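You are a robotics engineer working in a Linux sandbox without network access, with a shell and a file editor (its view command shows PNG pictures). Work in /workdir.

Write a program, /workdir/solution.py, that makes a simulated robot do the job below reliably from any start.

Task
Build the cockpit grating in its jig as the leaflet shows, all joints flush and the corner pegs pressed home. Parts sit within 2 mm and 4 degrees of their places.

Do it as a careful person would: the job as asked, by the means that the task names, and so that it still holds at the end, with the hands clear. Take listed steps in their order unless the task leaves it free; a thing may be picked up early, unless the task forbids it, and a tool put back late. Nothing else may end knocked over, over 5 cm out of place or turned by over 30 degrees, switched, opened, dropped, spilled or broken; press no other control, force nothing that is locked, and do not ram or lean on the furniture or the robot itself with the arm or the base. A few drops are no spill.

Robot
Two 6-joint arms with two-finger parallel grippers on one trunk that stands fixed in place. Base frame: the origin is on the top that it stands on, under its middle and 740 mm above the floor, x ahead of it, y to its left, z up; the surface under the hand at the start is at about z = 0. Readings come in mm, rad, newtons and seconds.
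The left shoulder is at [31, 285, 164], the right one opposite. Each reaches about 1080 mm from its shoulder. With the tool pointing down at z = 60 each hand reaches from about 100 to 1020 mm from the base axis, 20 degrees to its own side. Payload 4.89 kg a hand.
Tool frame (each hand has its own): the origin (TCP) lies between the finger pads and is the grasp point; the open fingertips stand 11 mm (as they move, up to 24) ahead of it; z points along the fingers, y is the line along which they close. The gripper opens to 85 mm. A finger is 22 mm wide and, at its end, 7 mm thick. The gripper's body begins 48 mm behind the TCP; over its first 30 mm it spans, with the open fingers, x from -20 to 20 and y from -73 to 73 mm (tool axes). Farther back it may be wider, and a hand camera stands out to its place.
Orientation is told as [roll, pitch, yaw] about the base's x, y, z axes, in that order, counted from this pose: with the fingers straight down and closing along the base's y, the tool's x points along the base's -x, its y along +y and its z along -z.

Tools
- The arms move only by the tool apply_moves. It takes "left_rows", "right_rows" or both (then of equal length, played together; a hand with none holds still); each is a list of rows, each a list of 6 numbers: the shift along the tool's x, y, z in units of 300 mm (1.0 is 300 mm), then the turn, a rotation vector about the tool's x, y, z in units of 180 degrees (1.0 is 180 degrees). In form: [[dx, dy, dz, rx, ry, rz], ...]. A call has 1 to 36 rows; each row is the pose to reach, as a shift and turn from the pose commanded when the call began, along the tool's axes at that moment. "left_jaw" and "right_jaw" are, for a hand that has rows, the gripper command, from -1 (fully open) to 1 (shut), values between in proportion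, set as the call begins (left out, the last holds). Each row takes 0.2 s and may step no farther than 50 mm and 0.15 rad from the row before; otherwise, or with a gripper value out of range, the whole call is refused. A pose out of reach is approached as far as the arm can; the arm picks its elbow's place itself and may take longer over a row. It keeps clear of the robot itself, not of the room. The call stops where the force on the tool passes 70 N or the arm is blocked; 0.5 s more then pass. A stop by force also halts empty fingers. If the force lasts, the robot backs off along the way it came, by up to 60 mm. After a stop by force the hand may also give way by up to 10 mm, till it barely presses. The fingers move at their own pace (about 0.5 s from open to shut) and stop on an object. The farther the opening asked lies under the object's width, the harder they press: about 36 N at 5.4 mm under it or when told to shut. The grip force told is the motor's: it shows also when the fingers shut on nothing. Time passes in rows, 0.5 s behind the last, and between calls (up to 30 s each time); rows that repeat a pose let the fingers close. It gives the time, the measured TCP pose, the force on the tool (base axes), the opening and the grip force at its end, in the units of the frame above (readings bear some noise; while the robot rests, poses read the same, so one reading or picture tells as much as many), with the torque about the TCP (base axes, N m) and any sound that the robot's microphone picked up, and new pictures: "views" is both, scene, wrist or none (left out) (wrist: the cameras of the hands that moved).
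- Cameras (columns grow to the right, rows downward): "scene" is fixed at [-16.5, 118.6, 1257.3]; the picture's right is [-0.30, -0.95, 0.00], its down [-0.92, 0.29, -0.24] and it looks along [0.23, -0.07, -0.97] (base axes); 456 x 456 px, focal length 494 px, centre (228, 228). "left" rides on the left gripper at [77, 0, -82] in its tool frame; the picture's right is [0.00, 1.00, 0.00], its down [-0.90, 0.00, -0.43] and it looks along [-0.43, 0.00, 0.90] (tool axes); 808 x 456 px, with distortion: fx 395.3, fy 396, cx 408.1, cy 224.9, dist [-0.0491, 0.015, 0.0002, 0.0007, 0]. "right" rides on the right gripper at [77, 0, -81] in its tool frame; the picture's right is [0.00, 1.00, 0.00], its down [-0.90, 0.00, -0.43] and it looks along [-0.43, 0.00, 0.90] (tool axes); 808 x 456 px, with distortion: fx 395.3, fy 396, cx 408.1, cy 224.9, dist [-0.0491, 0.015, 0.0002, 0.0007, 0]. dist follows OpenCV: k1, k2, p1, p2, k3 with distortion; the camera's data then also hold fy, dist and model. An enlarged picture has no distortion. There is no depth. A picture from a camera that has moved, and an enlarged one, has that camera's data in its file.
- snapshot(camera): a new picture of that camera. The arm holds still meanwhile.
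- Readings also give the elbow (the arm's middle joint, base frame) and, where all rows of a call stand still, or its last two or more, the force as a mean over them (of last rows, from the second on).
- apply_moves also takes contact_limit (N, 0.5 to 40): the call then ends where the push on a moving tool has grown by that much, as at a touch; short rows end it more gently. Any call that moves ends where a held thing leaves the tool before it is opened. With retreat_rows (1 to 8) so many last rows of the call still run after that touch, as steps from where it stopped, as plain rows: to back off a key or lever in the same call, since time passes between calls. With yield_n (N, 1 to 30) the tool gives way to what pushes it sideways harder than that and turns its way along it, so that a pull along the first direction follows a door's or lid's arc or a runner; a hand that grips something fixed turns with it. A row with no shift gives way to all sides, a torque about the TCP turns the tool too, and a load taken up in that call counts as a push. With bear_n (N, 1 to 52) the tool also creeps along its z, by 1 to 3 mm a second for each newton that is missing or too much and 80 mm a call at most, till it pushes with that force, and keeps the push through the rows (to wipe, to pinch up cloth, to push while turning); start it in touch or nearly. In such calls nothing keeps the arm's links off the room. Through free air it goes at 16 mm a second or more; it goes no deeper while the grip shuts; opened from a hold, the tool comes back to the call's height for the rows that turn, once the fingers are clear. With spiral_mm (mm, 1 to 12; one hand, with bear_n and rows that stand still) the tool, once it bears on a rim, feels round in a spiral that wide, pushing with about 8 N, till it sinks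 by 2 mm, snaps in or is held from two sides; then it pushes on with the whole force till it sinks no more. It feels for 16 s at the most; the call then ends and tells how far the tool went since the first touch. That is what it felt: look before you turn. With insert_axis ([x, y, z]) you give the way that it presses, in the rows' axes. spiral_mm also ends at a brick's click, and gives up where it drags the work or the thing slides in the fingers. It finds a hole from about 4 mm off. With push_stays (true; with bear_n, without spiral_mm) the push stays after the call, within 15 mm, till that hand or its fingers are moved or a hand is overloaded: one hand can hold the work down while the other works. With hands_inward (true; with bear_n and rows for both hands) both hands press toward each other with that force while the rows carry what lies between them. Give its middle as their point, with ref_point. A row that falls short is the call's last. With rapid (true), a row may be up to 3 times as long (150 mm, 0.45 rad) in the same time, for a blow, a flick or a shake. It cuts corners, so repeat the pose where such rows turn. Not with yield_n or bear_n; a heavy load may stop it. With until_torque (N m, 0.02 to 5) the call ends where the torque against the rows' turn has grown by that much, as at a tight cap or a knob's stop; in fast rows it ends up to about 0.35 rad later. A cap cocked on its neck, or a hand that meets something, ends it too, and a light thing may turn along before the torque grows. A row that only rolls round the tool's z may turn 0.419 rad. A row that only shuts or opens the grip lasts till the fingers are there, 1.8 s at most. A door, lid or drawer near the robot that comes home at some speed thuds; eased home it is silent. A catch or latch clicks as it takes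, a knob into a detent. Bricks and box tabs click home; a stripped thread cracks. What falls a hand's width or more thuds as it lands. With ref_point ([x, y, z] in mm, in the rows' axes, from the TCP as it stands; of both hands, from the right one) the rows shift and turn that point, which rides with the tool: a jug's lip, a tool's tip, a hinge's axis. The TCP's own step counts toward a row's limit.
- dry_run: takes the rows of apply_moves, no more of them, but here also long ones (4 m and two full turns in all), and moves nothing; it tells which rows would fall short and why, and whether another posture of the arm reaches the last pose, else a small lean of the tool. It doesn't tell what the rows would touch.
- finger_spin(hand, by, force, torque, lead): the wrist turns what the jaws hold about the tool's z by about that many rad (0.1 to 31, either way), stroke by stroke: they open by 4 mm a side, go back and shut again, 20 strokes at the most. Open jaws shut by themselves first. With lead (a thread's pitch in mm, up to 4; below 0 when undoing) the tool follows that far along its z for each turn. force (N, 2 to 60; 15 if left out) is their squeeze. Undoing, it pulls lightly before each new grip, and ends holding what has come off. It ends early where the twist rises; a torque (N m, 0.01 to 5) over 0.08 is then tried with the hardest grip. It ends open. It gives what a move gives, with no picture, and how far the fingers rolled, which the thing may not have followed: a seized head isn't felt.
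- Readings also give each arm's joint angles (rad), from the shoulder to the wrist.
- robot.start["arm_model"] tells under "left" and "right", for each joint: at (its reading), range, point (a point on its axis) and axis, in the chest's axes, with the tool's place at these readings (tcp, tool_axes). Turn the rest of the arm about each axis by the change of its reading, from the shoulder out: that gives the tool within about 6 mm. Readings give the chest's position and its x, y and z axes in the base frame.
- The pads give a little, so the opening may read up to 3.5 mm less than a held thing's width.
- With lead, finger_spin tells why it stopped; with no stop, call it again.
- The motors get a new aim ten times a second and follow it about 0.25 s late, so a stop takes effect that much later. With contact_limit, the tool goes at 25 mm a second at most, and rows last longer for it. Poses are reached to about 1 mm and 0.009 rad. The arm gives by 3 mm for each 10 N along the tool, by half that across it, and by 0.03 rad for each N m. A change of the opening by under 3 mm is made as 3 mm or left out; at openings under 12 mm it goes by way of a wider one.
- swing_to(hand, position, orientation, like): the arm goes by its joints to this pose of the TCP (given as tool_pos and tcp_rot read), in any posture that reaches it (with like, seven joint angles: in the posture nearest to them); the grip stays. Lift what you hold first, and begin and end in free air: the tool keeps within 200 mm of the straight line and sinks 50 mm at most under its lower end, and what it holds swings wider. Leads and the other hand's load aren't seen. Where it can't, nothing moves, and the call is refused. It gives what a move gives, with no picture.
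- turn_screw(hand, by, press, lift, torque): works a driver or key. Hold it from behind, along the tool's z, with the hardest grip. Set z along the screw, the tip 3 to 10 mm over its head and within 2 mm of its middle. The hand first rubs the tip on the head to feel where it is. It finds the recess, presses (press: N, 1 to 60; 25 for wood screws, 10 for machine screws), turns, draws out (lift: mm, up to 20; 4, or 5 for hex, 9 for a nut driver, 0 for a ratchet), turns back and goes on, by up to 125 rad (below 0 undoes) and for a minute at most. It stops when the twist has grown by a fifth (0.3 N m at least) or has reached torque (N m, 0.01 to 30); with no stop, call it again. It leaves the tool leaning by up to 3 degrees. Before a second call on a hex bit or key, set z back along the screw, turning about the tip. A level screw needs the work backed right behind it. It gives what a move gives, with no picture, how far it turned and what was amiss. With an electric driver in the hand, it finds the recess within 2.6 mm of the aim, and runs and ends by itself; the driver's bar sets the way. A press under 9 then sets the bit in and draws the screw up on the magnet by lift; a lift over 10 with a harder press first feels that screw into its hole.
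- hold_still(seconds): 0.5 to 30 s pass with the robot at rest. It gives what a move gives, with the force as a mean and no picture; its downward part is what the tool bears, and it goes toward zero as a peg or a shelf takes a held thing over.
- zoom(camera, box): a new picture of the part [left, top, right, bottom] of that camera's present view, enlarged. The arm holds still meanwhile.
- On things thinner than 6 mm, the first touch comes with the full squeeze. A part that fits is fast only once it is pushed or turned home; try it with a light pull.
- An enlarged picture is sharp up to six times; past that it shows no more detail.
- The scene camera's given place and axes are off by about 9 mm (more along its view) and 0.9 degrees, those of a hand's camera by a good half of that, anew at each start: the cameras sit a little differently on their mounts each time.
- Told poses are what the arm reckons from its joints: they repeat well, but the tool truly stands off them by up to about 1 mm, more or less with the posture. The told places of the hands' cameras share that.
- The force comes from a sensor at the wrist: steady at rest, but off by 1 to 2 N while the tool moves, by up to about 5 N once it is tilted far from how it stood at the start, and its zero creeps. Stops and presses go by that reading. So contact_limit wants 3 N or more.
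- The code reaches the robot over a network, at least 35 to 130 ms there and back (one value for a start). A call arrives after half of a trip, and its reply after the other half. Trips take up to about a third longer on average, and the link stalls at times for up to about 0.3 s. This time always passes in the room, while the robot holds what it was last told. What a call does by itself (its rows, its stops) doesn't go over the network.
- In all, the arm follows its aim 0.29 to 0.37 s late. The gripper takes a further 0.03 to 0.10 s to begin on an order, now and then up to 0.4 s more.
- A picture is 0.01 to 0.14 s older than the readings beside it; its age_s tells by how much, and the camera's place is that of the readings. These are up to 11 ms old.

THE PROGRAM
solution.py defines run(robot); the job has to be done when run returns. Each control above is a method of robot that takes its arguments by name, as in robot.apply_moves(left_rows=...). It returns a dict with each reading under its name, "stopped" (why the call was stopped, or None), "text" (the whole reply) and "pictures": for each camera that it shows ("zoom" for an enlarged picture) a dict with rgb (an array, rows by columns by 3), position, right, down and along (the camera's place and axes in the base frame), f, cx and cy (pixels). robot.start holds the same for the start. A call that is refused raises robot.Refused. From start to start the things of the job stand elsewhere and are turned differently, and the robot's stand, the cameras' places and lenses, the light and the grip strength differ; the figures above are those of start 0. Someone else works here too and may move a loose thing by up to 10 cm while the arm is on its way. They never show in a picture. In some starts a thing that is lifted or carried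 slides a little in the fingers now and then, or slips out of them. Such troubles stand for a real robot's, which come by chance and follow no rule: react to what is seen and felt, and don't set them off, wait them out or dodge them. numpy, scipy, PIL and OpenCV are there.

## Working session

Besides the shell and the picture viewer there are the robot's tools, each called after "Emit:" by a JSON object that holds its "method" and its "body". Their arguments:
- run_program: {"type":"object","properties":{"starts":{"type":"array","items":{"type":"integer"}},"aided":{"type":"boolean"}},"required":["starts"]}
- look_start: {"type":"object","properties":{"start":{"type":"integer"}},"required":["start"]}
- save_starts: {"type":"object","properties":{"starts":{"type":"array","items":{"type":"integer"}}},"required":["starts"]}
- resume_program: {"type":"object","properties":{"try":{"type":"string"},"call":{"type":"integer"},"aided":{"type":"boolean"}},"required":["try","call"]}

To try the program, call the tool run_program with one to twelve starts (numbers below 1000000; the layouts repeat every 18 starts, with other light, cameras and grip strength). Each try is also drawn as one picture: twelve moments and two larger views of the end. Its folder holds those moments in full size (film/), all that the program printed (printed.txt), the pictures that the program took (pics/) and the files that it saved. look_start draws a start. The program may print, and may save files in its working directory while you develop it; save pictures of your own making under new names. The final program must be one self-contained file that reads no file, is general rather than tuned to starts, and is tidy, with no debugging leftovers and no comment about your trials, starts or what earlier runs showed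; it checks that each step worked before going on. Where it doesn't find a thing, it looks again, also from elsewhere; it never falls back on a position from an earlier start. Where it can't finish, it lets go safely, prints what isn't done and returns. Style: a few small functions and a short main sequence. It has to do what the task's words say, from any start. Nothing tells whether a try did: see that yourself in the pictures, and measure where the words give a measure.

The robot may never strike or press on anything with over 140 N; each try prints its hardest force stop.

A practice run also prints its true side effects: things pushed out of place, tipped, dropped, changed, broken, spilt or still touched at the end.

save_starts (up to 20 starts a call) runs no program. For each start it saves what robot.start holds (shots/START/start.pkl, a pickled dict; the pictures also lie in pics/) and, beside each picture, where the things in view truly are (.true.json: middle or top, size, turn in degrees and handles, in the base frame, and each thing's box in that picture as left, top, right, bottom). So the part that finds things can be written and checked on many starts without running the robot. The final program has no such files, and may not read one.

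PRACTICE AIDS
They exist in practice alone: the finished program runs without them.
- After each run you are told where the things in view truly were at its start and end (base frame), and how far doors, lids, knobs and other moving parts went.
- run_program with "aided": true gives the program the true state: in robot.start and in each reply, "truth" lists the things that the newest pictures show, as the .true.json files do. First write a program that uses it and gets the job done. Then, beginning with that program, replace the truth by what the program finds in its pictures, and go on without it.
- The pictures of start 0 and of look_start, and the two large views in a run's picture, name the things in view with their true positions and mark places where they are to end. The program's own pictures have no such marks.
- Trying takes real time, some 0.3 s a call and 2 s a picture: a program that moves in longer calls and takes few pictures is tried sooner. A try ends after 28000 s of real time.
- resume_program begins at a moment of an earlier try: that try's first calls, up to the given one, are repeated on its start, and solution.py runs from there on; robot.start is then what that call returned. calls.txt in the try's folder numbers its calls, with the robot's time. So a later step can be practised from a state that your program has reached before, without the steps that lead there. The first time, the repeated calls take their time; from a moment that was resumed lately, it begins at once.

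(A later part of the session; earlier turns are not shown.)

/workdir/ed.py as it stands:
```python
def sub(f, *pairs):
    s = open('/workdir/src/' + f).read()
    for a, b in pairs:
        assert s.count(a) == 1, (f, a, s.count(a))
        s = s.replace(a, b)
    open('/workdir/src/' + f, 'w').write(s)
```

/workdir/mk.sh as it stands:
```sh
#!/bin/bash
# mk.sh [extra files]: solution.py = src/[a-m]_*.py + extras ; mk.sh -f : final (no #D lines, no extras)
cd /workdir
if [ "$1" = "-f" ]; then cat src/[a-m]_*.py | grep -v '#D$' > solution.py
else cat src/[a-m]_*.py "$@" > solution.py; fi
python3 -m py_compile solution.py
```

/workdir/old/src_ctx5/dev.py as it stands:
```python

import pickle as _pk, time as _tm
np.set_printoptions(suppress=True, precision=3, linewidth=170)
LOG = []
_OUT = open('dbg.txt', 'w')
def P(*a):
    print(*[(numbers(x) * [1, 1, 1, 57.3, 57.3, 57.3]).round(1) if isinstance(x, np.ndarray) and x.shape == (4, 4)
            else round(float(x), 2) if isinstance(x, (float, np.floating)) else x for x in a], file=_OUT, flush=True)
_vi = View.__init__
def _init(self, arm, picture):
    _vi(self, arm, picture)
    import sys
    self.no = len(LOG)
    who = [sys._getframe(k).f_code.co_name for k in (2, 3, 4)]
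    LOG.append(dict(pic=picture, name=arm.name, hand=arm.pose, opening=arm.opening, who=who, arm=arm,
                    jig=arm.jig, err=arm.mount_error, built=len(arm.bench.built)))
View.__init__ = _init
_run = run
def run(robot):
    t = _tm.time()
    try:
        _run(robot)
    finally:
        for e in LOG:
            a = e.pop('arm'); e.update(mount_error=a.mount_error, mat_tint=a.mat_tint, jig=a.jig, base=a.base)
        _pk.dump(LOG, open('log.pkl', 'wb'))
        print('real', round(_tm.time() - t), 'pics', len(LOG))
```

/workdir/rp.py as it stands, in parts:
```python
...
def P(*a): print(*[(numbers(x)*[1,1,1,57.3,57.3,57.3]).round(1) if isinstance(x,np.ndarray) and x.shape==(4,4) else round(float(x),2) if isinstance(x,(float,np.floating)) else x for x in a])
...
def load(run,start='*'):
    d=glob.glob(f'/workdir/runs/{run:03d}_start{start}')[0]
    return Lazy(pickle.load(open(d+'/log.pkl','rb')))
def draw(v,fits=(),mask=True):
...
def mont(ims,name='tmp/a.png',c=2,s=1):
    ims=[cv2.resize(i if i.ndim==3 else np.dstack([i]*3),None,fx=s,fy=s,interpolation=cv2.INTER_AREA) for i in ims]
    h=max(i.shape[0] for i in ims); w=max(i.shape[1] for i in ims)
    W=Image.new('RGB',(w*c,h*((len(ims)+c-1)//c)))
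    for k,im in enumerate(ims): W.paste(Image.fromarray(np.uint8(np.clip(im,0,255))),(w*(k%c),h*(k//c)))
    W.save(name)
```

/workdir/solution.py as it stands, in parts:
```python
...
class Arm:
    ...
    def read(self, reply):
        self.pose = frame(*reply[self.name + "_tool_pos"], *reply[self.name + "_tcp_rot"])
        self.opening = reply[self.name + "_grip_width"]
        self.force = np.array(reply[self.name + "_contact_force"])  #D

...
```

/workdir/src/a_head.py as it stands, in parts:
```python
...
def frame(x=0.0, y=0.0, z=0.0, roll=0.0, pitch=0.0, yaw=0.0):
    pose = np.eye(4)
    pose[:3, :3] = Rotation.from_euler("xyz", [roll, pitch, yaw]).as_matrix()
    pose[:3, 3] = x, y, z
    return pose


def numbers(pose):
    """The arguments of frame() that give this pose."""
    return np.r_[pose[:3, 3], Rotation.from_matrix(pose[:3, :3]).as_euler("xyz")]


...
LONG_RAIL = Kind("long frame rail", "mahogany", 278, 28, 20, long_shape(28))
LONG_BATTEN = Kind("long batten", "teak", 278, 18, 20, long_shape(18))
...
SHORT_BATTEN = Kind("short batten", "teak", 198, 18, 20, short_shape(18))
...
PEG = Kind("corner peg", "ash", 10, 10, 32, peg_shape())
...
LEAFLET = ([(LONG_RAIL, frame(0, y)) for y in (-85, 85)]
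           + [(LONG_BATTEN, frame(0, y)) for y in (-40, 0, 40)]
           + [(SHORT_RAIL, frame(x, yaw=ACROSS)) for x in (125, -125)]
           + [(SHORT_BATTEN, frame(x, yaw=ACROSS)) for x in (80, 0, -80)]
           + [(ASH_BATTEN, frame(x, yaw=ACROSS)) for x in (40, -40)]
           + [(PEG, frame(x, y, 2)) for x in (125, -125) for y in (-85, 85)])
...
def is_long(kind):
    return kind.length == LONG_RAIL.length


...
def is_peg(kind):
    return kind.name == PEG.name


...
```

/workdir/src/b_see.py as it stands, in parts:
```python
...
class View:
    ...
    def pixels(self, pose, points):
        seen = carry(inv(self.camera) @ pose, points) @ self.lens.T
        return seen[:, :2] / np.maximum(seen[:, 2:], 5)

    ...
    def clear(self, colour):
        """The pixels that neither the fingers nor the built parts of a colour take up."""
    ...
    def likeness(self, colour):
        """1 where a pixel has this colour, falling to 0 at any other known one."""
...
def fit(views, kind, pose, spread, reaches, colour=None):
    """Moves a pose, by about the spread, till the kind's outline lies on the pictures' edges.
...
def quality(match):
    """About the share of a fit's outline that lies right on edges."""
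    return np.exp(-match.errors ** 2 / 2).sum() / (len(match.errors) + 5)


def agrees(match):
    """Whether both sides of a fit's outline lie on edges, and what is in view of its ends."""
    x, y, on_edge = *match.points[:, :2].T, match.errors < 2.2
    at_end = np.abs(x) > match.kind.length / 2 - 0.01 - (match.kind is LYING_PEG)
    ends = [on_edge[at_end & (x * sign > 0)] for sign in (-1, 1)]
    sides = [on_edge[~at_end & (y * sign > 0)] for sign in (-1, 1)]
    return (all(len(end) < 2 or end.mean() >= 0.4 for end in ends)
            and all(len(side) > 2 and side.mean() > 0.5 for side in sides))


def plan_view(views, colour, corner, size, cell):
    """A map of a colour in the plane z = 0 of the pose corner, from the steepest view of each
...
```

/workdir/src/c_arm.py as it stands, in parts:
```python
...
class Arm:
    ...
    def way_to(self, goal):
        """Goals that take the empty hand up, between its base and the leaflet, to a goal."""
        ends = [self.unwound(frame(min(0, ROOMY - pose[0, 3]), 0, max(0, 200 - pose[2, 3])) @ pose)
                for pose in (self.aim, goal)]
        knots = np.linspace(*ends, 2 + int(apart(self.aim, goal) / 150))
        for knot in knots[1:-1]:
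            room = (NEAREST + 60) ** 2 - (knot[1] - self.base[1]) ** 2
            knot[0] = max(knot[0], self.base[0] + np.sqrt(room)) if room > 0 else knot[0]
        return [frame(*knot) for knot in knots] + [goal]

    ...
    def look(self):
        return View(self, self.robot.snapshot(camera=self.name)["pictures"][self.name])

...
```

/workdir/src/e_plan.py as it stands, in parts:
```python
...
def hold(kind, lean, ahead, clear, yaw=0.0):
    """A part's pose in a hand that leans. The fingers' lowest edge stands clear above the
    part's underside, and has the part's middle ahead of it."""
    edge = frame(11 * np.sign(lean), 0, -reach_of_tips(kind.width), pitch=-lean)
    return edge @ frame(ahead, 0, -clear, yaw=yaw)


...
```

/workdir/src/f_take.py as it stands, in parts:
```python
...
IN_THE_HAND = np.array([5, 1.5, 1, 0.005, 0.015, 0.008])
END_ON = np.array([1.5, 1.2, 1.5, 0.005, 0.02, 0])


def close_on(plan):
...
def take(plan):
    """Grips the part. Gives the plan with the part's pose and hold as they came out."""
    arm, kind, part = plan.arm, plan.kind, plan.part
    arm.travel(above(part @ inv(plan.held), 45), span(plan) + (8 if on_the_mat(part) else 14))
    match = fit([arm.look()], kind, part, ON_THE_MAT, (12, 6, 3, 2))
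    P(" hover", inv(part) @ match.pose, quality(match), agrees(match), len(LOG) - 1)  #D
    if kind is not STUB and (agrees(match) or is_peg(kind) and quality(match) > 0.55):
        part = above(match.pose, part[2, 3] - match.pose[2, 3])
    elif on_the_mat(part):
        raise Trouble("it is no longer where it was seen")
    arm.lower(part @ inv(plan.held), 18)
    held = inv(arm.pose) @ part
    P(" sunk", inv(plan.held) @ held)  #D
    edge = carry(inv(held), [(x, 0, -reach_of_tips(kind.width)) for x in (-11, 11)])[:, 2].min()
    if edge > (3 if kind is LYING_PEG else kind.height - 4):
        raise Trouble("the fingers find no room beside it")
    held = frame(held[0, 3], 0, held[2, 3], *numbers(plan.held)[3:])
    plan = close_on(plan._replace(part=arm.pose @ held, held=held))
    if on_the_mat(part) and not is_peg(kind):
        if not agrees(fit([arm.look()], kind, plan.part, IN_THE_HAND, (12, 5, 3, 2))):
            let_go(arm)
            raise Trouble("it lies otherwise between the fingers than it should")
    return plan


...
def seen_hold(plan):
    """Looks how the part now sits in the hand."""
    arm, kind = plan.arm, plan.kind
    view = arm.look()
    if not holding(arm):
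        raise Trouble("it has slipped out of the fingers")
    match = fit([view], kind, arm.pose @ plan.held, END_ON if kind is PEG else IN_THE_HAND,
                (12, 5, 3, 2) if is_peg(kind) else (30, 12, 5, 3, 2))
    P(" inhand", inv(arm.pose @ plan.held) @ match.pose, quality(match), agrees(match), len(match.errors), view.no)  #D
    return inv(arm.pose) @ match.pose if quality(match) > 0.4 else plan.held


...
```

View /workdir/tmp/a.png

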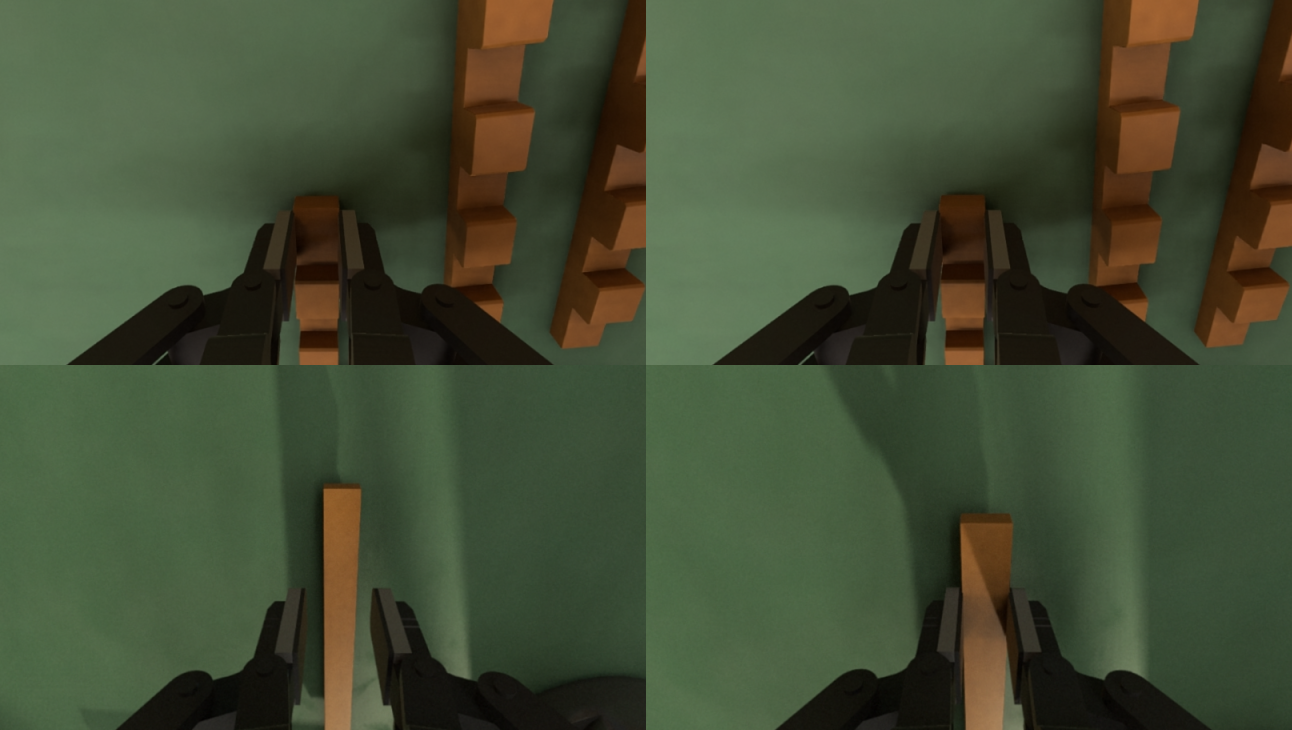

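```bash
cd /workdir && cat > t1.py <<'E'
from rp import *
def rep(m):
    x,y,on=*m.points[:,:2].T,m.errors<2.2
    e=np.abs(x)>m.kind.length/2-0.01
    return [(int(k.sum()),int(on[k].sum())) for k in (e&(x>0),e&(x<0),~e&(y>0),~e&(y<0))], round(quality(m),2), agrees(m)
ims=[]
for s,no,k,ahead in ((334,29,LONG_BATTEN,126),(334,33,LONG_BATTEN,126),(337,59,SHORT_BATTEN,60),(331,25,LONG_RAIL,126),(331,26,LONG_RAIL,126)):
    V=load(56,s); v=V[no]
    h=hold(k,0,ahead,k.height-(15 if is_long(k) else 6))
    m=fit([v],k,v.hand@h,IN_THE_HAND,(12,5,3,2) if no!=26 else (30,12,5,3,2)); print(s,no,rep(m)); P(inv(v.hand@h)@m.pose); ims.append(draw(v,[m])[130:,250:560]); del V
mont(ims,c=5,s=1)
E
python3 t1.py
```

```text
334 29 ([(0, 0), (20, 20), (0, 0), (25, 25)], np.float64(0.84), False)
[-0.1  0.6  0.1  0.   0.  -0. ]
334 33 ([(0, 0), (21, 21), (1, 1), (26, 26)], np.float64(0.82), False)
[-0.7  0.1  0.1  0.1  0.1 -0.2]
337 59 ([(0, 0), (25, 25), (24, 9), (13, 13)], np.float64(0.65), False)
[-0.3 -0.2  0.2  0.   0.5 -0. ]
331 25 ([(0, 0), (30, 30), (16, 16), (13, 13)], np.float64(0.86), True)
[-0.3 -0.7  0.2  0.   0.2 -0.1]
331 26 ([(0, 0), (24, 24), (11, 7), (16, 11)], np.float64(0.71), True)
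[ 6.3 -0.3 -0.2  0.  -0.2 -0.2]
```

View /workdir/tmp/a.png

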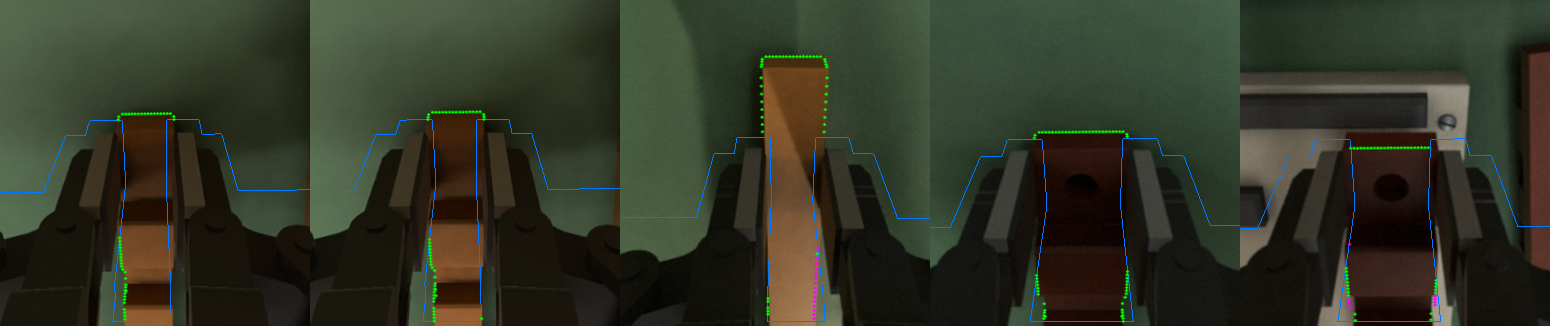

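```bash
cd /workdir && python3 - <<'E'
from ed import sub
sub('b_see.py',
('''def agrees(match):
    """Whether both sides of a fit's outline lie on edges, and what is in view of its ends."""''',
'''def agrees(match, sides=(-1, 1)):
    """Whether these sides of a fit's outline lie on edges, and what is in view of its ends."""'''),
('''    sides = [on_edge[~at_end & (y * sign > 0)] for sign in (-1, 1)]''',
 '''    sides = [on_edge[~at_end & (y * sign > 0)] for sign in sides]'''))
sub('f_take.py',
('''        if not agrees(fit([arm.look()], kind, plan.part, IN_THE_HAND, (12, 5, 3, 2))):''',
 '''        if not agrees(fit([arm.look()], kind, plan.part, IN_THE_HAND, NEAR), sides=()):'''),
('''    match = fit([view], kind, arm.pose @ plan.held, END_ON if kind is PEG else IN_THE_HAND,
                (12, 5, 3, 2) if is_peg(kind) else (30, 12, 5, 3, 2))
''','''    spread = END_ON if kind is PEG else IN_THE_HAND
    match = max((fit([view], kind, arm.pose @ plan.held, spread, reaches)
                 for reaches in ([NEAR] if is_peg(kind) else [NEAR, FAR])), key=quality)
'''),
('''END_ON = np.array([1.5, 1.2, 1.5, 0.005, 0.02, 0])
''','''END_ON = np.array([1.5, 1.2, 1.5, 0.005, 0.02, 0])
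NEAR, FAR = (12, 5, 3, 2), (30, 12, 5, 3, 2)  # reaches for a part that sits well, or has slid
'''))
sub('c_arm.py',
('''        for knot in knots[1:-1]:''','''        for knot in knots[:-1]:'''))
E
cat > t1.py <<'E'
from rp import *
import re,sys,glob
s=sys.argv[1]
V=load(56,s)
kinds={k.name:k for k,_ in LEAFLET}
name=None; ahead=None
for l in open(f'runs/056_start{s}/dbg.txt'):
    m=re.match(r'(long|short|ash|corner)[a-z ]+?(?= \[)',l)
    if m: name=m[0]
    m=re.match(r' plan \w+ \[.*?\] \[ *(-?[\d.]+) +(-?[\d.]+)',l)
    if m: ahead=-float(m[1])
    m=re.match(r' inhand \[(.*)\] ([\d.]+) \w+ \d+ (\d+)',l)
    if m and name!='corner peg':
        k=kinds[name]; v=V[int(m[3])]
        if abs(numbers(v.hand)[3])>0.2: continue
        h=hold(k,0,ahead,k.height-(15 if is_long(k) else 6))
        a,b=(fit([v],k,v.hand@h,IN_THE_HAND,r) for r in (NEAR,FAR))
        d=(inv(a.pose)@b.pose)[:3,3]
        if norm(d)>1: P(s,m[3],name,ahead,'near',inv(v.hand@h)@a.pose,quality(a),'far',inv(v.hand@h)@b.pose,quality(b))
E
for s in 326 327 328 329 330 331 332 333 334 335 336 337; do python3 t1.py $s; done 2>&1 | cut -c1-170
```

```text
331 26 long frame rail 126.0 near [-0.8 -0.2 -0.   0.   0.2 -0.1] 0.86 far [ 6.3 -0.3 -0.2  0.  -0.2 -0.2] 0.71
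```

```bash
cd /workdir && cat > t1.py <<'E'
from rp import *
ims=[]
for s in range(320,338):
    V=load(54 if s<326 else 56,s)
    jig=V.L[-1]['jig']; best=None
    for i in range(16):
        v=V[i]
        w=(v.likeness('white')>0.5)&v.clear('mat')
        # leaflet: white beyond the plate
        P3=frame(jig[0,3]+150,jig[1,3]-350,30)
        pl=plan_view([v],'white',P3,(60,140),5)
        n=np.nansum(pl>0.5)
        if best is None or n>best[0]: best=(n,v)
    v=best[1]
    x,y=np.meshgrid(np.arange(0,330)*1.6,np.arange(170)*1.3)
    pts=np.c_[(jig[0,3]+150+y).ravel(),(jig[1,3]-264+x).ravel(),np.full(x.size,30.)]
    px=np.float32(v.pixels(np.eye(4),pts)).reshape(170,330,2)
    im=cv2.remap(v.rgb,px,None,cv2.INTER_CUBIC)[::-1,::-1]
    im=cv2.resize(im,None,fx=1.5,fy=1.5,interpolation=cv2.INTER_CUBIC); cv2.putText(im,str(s),(3,15),0,0.5,(255,255,0),1)
    ims.append(im); del V
mont(ims,c=4)
E
python3 t1.py
```

```text
(no output)
```

View /workdir/tmp/a.png

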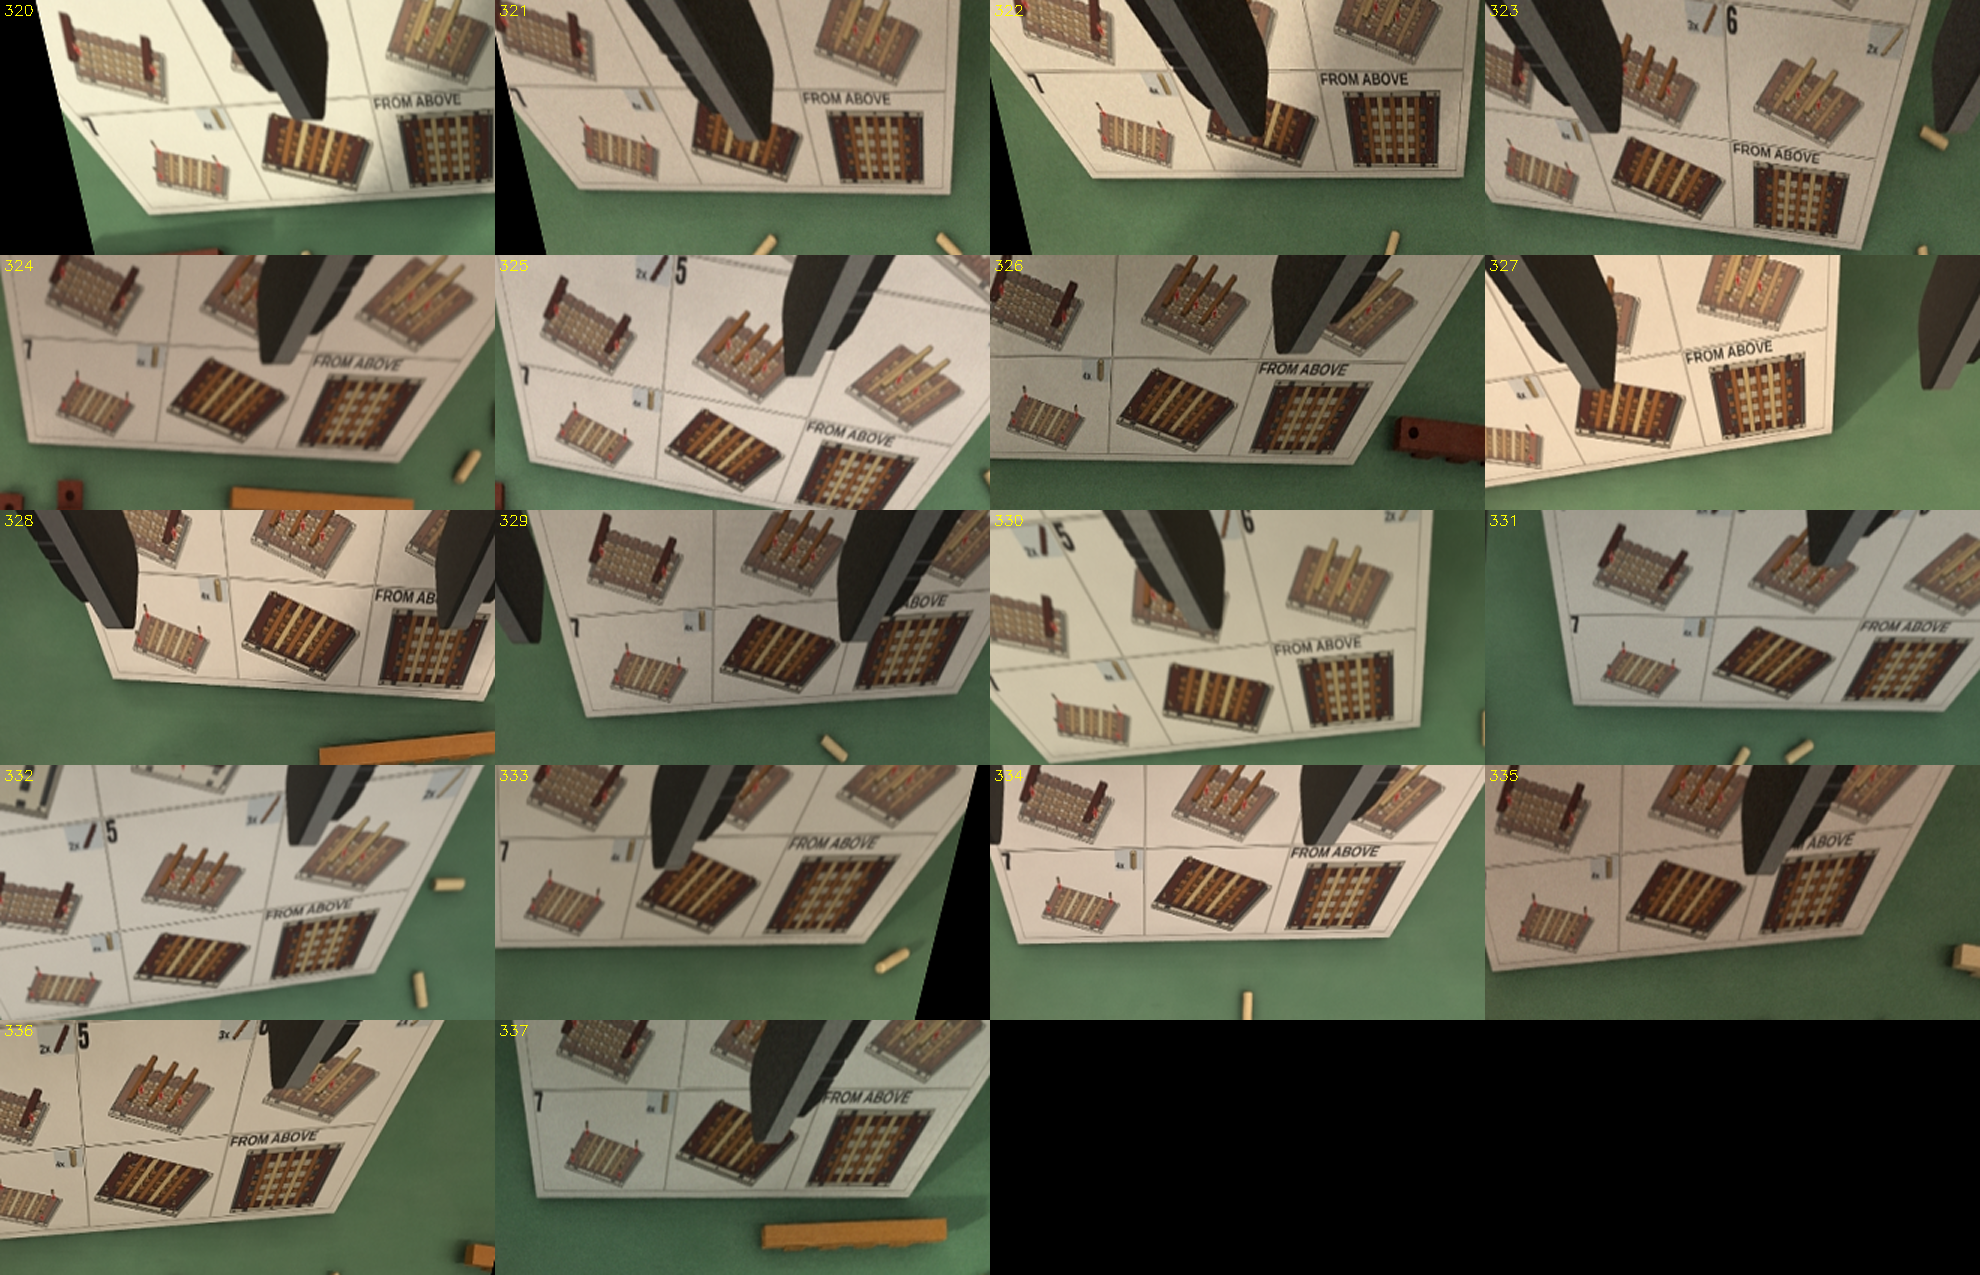

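```bash
cd /workdir
./mk.sh -f && wc -l solution.py && awk 'length>100{print FILENAME": "FNR": "length}' solution.py; python3 - <<'E'
import ast,re,collections
s=open('/workdir/solution.py').read(); t=ast.parse(s)
names=collections.Counter(re.findall(r'[A-Za-z_]\w*',s))
defs=[n.name for n in ast.walk(t) if isinstance(n,(ast.FunctionDef,ast.ClassDef))]+[n.id for n in ast.walk(t) if isinstance(n,ast.Name) and isinstance(n.ctx,ast.Store)]+[a.asname or a.name for n in ast.walk(t) if isinstance(n,(ast.Import,ast.ImportFrom)) for a in n.names]+[n.attr for n in ast.walk(t) if isinstance(n,ast.Attribute) and isinstance(n.ctx,ast.Store)]
print('used once:',sorted({d for d in defs if names[d]<2}))
for f in ast.walk(t):
    if isinstance(f,ast.FunctionDef):
        st={n.id for n in ast.walk(f) if isinstance(n,ast.Name) and isinstance(n.ctx,ast.Store)}|{a.arg for a in f.args.args}
        ld={n.id for n in ast.walk(f) if isinstance(n,ast.Name) and isinstance(n.ctx,ast.Load)}
        if st-ld-{'_','self'}: print(f.name,'unused',st-ld-{'_','self'})
        if f.end_lineno-f.lineno>24: print(f.name,'long',f.end_lineno-f.lineno+1)
E
grep -nE "\bP\(|LOG|\.text|\.force|\.no\b|truth|pickle|open\(" solution.py; ./mk.sh src/dev.py
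```

```text
1227 solution.py
solution.py: 101: 101
solution.py: 194: 103
solution.py: 366: 103
solution.py: 472: 101
solution.py: 623: 101
solution.py: 670: 104
solution.py: 743: 103
solution.py: 747: 103
solution.py: 872: 102
solution.py: 896: 103
solution.py: 931: 104
solution.py: 1049: 102
solution.py: 1101: 101
solution.py: 1137: 101
solution.py: 1140: 102
used once: []
bars long 28
choose long 30
```

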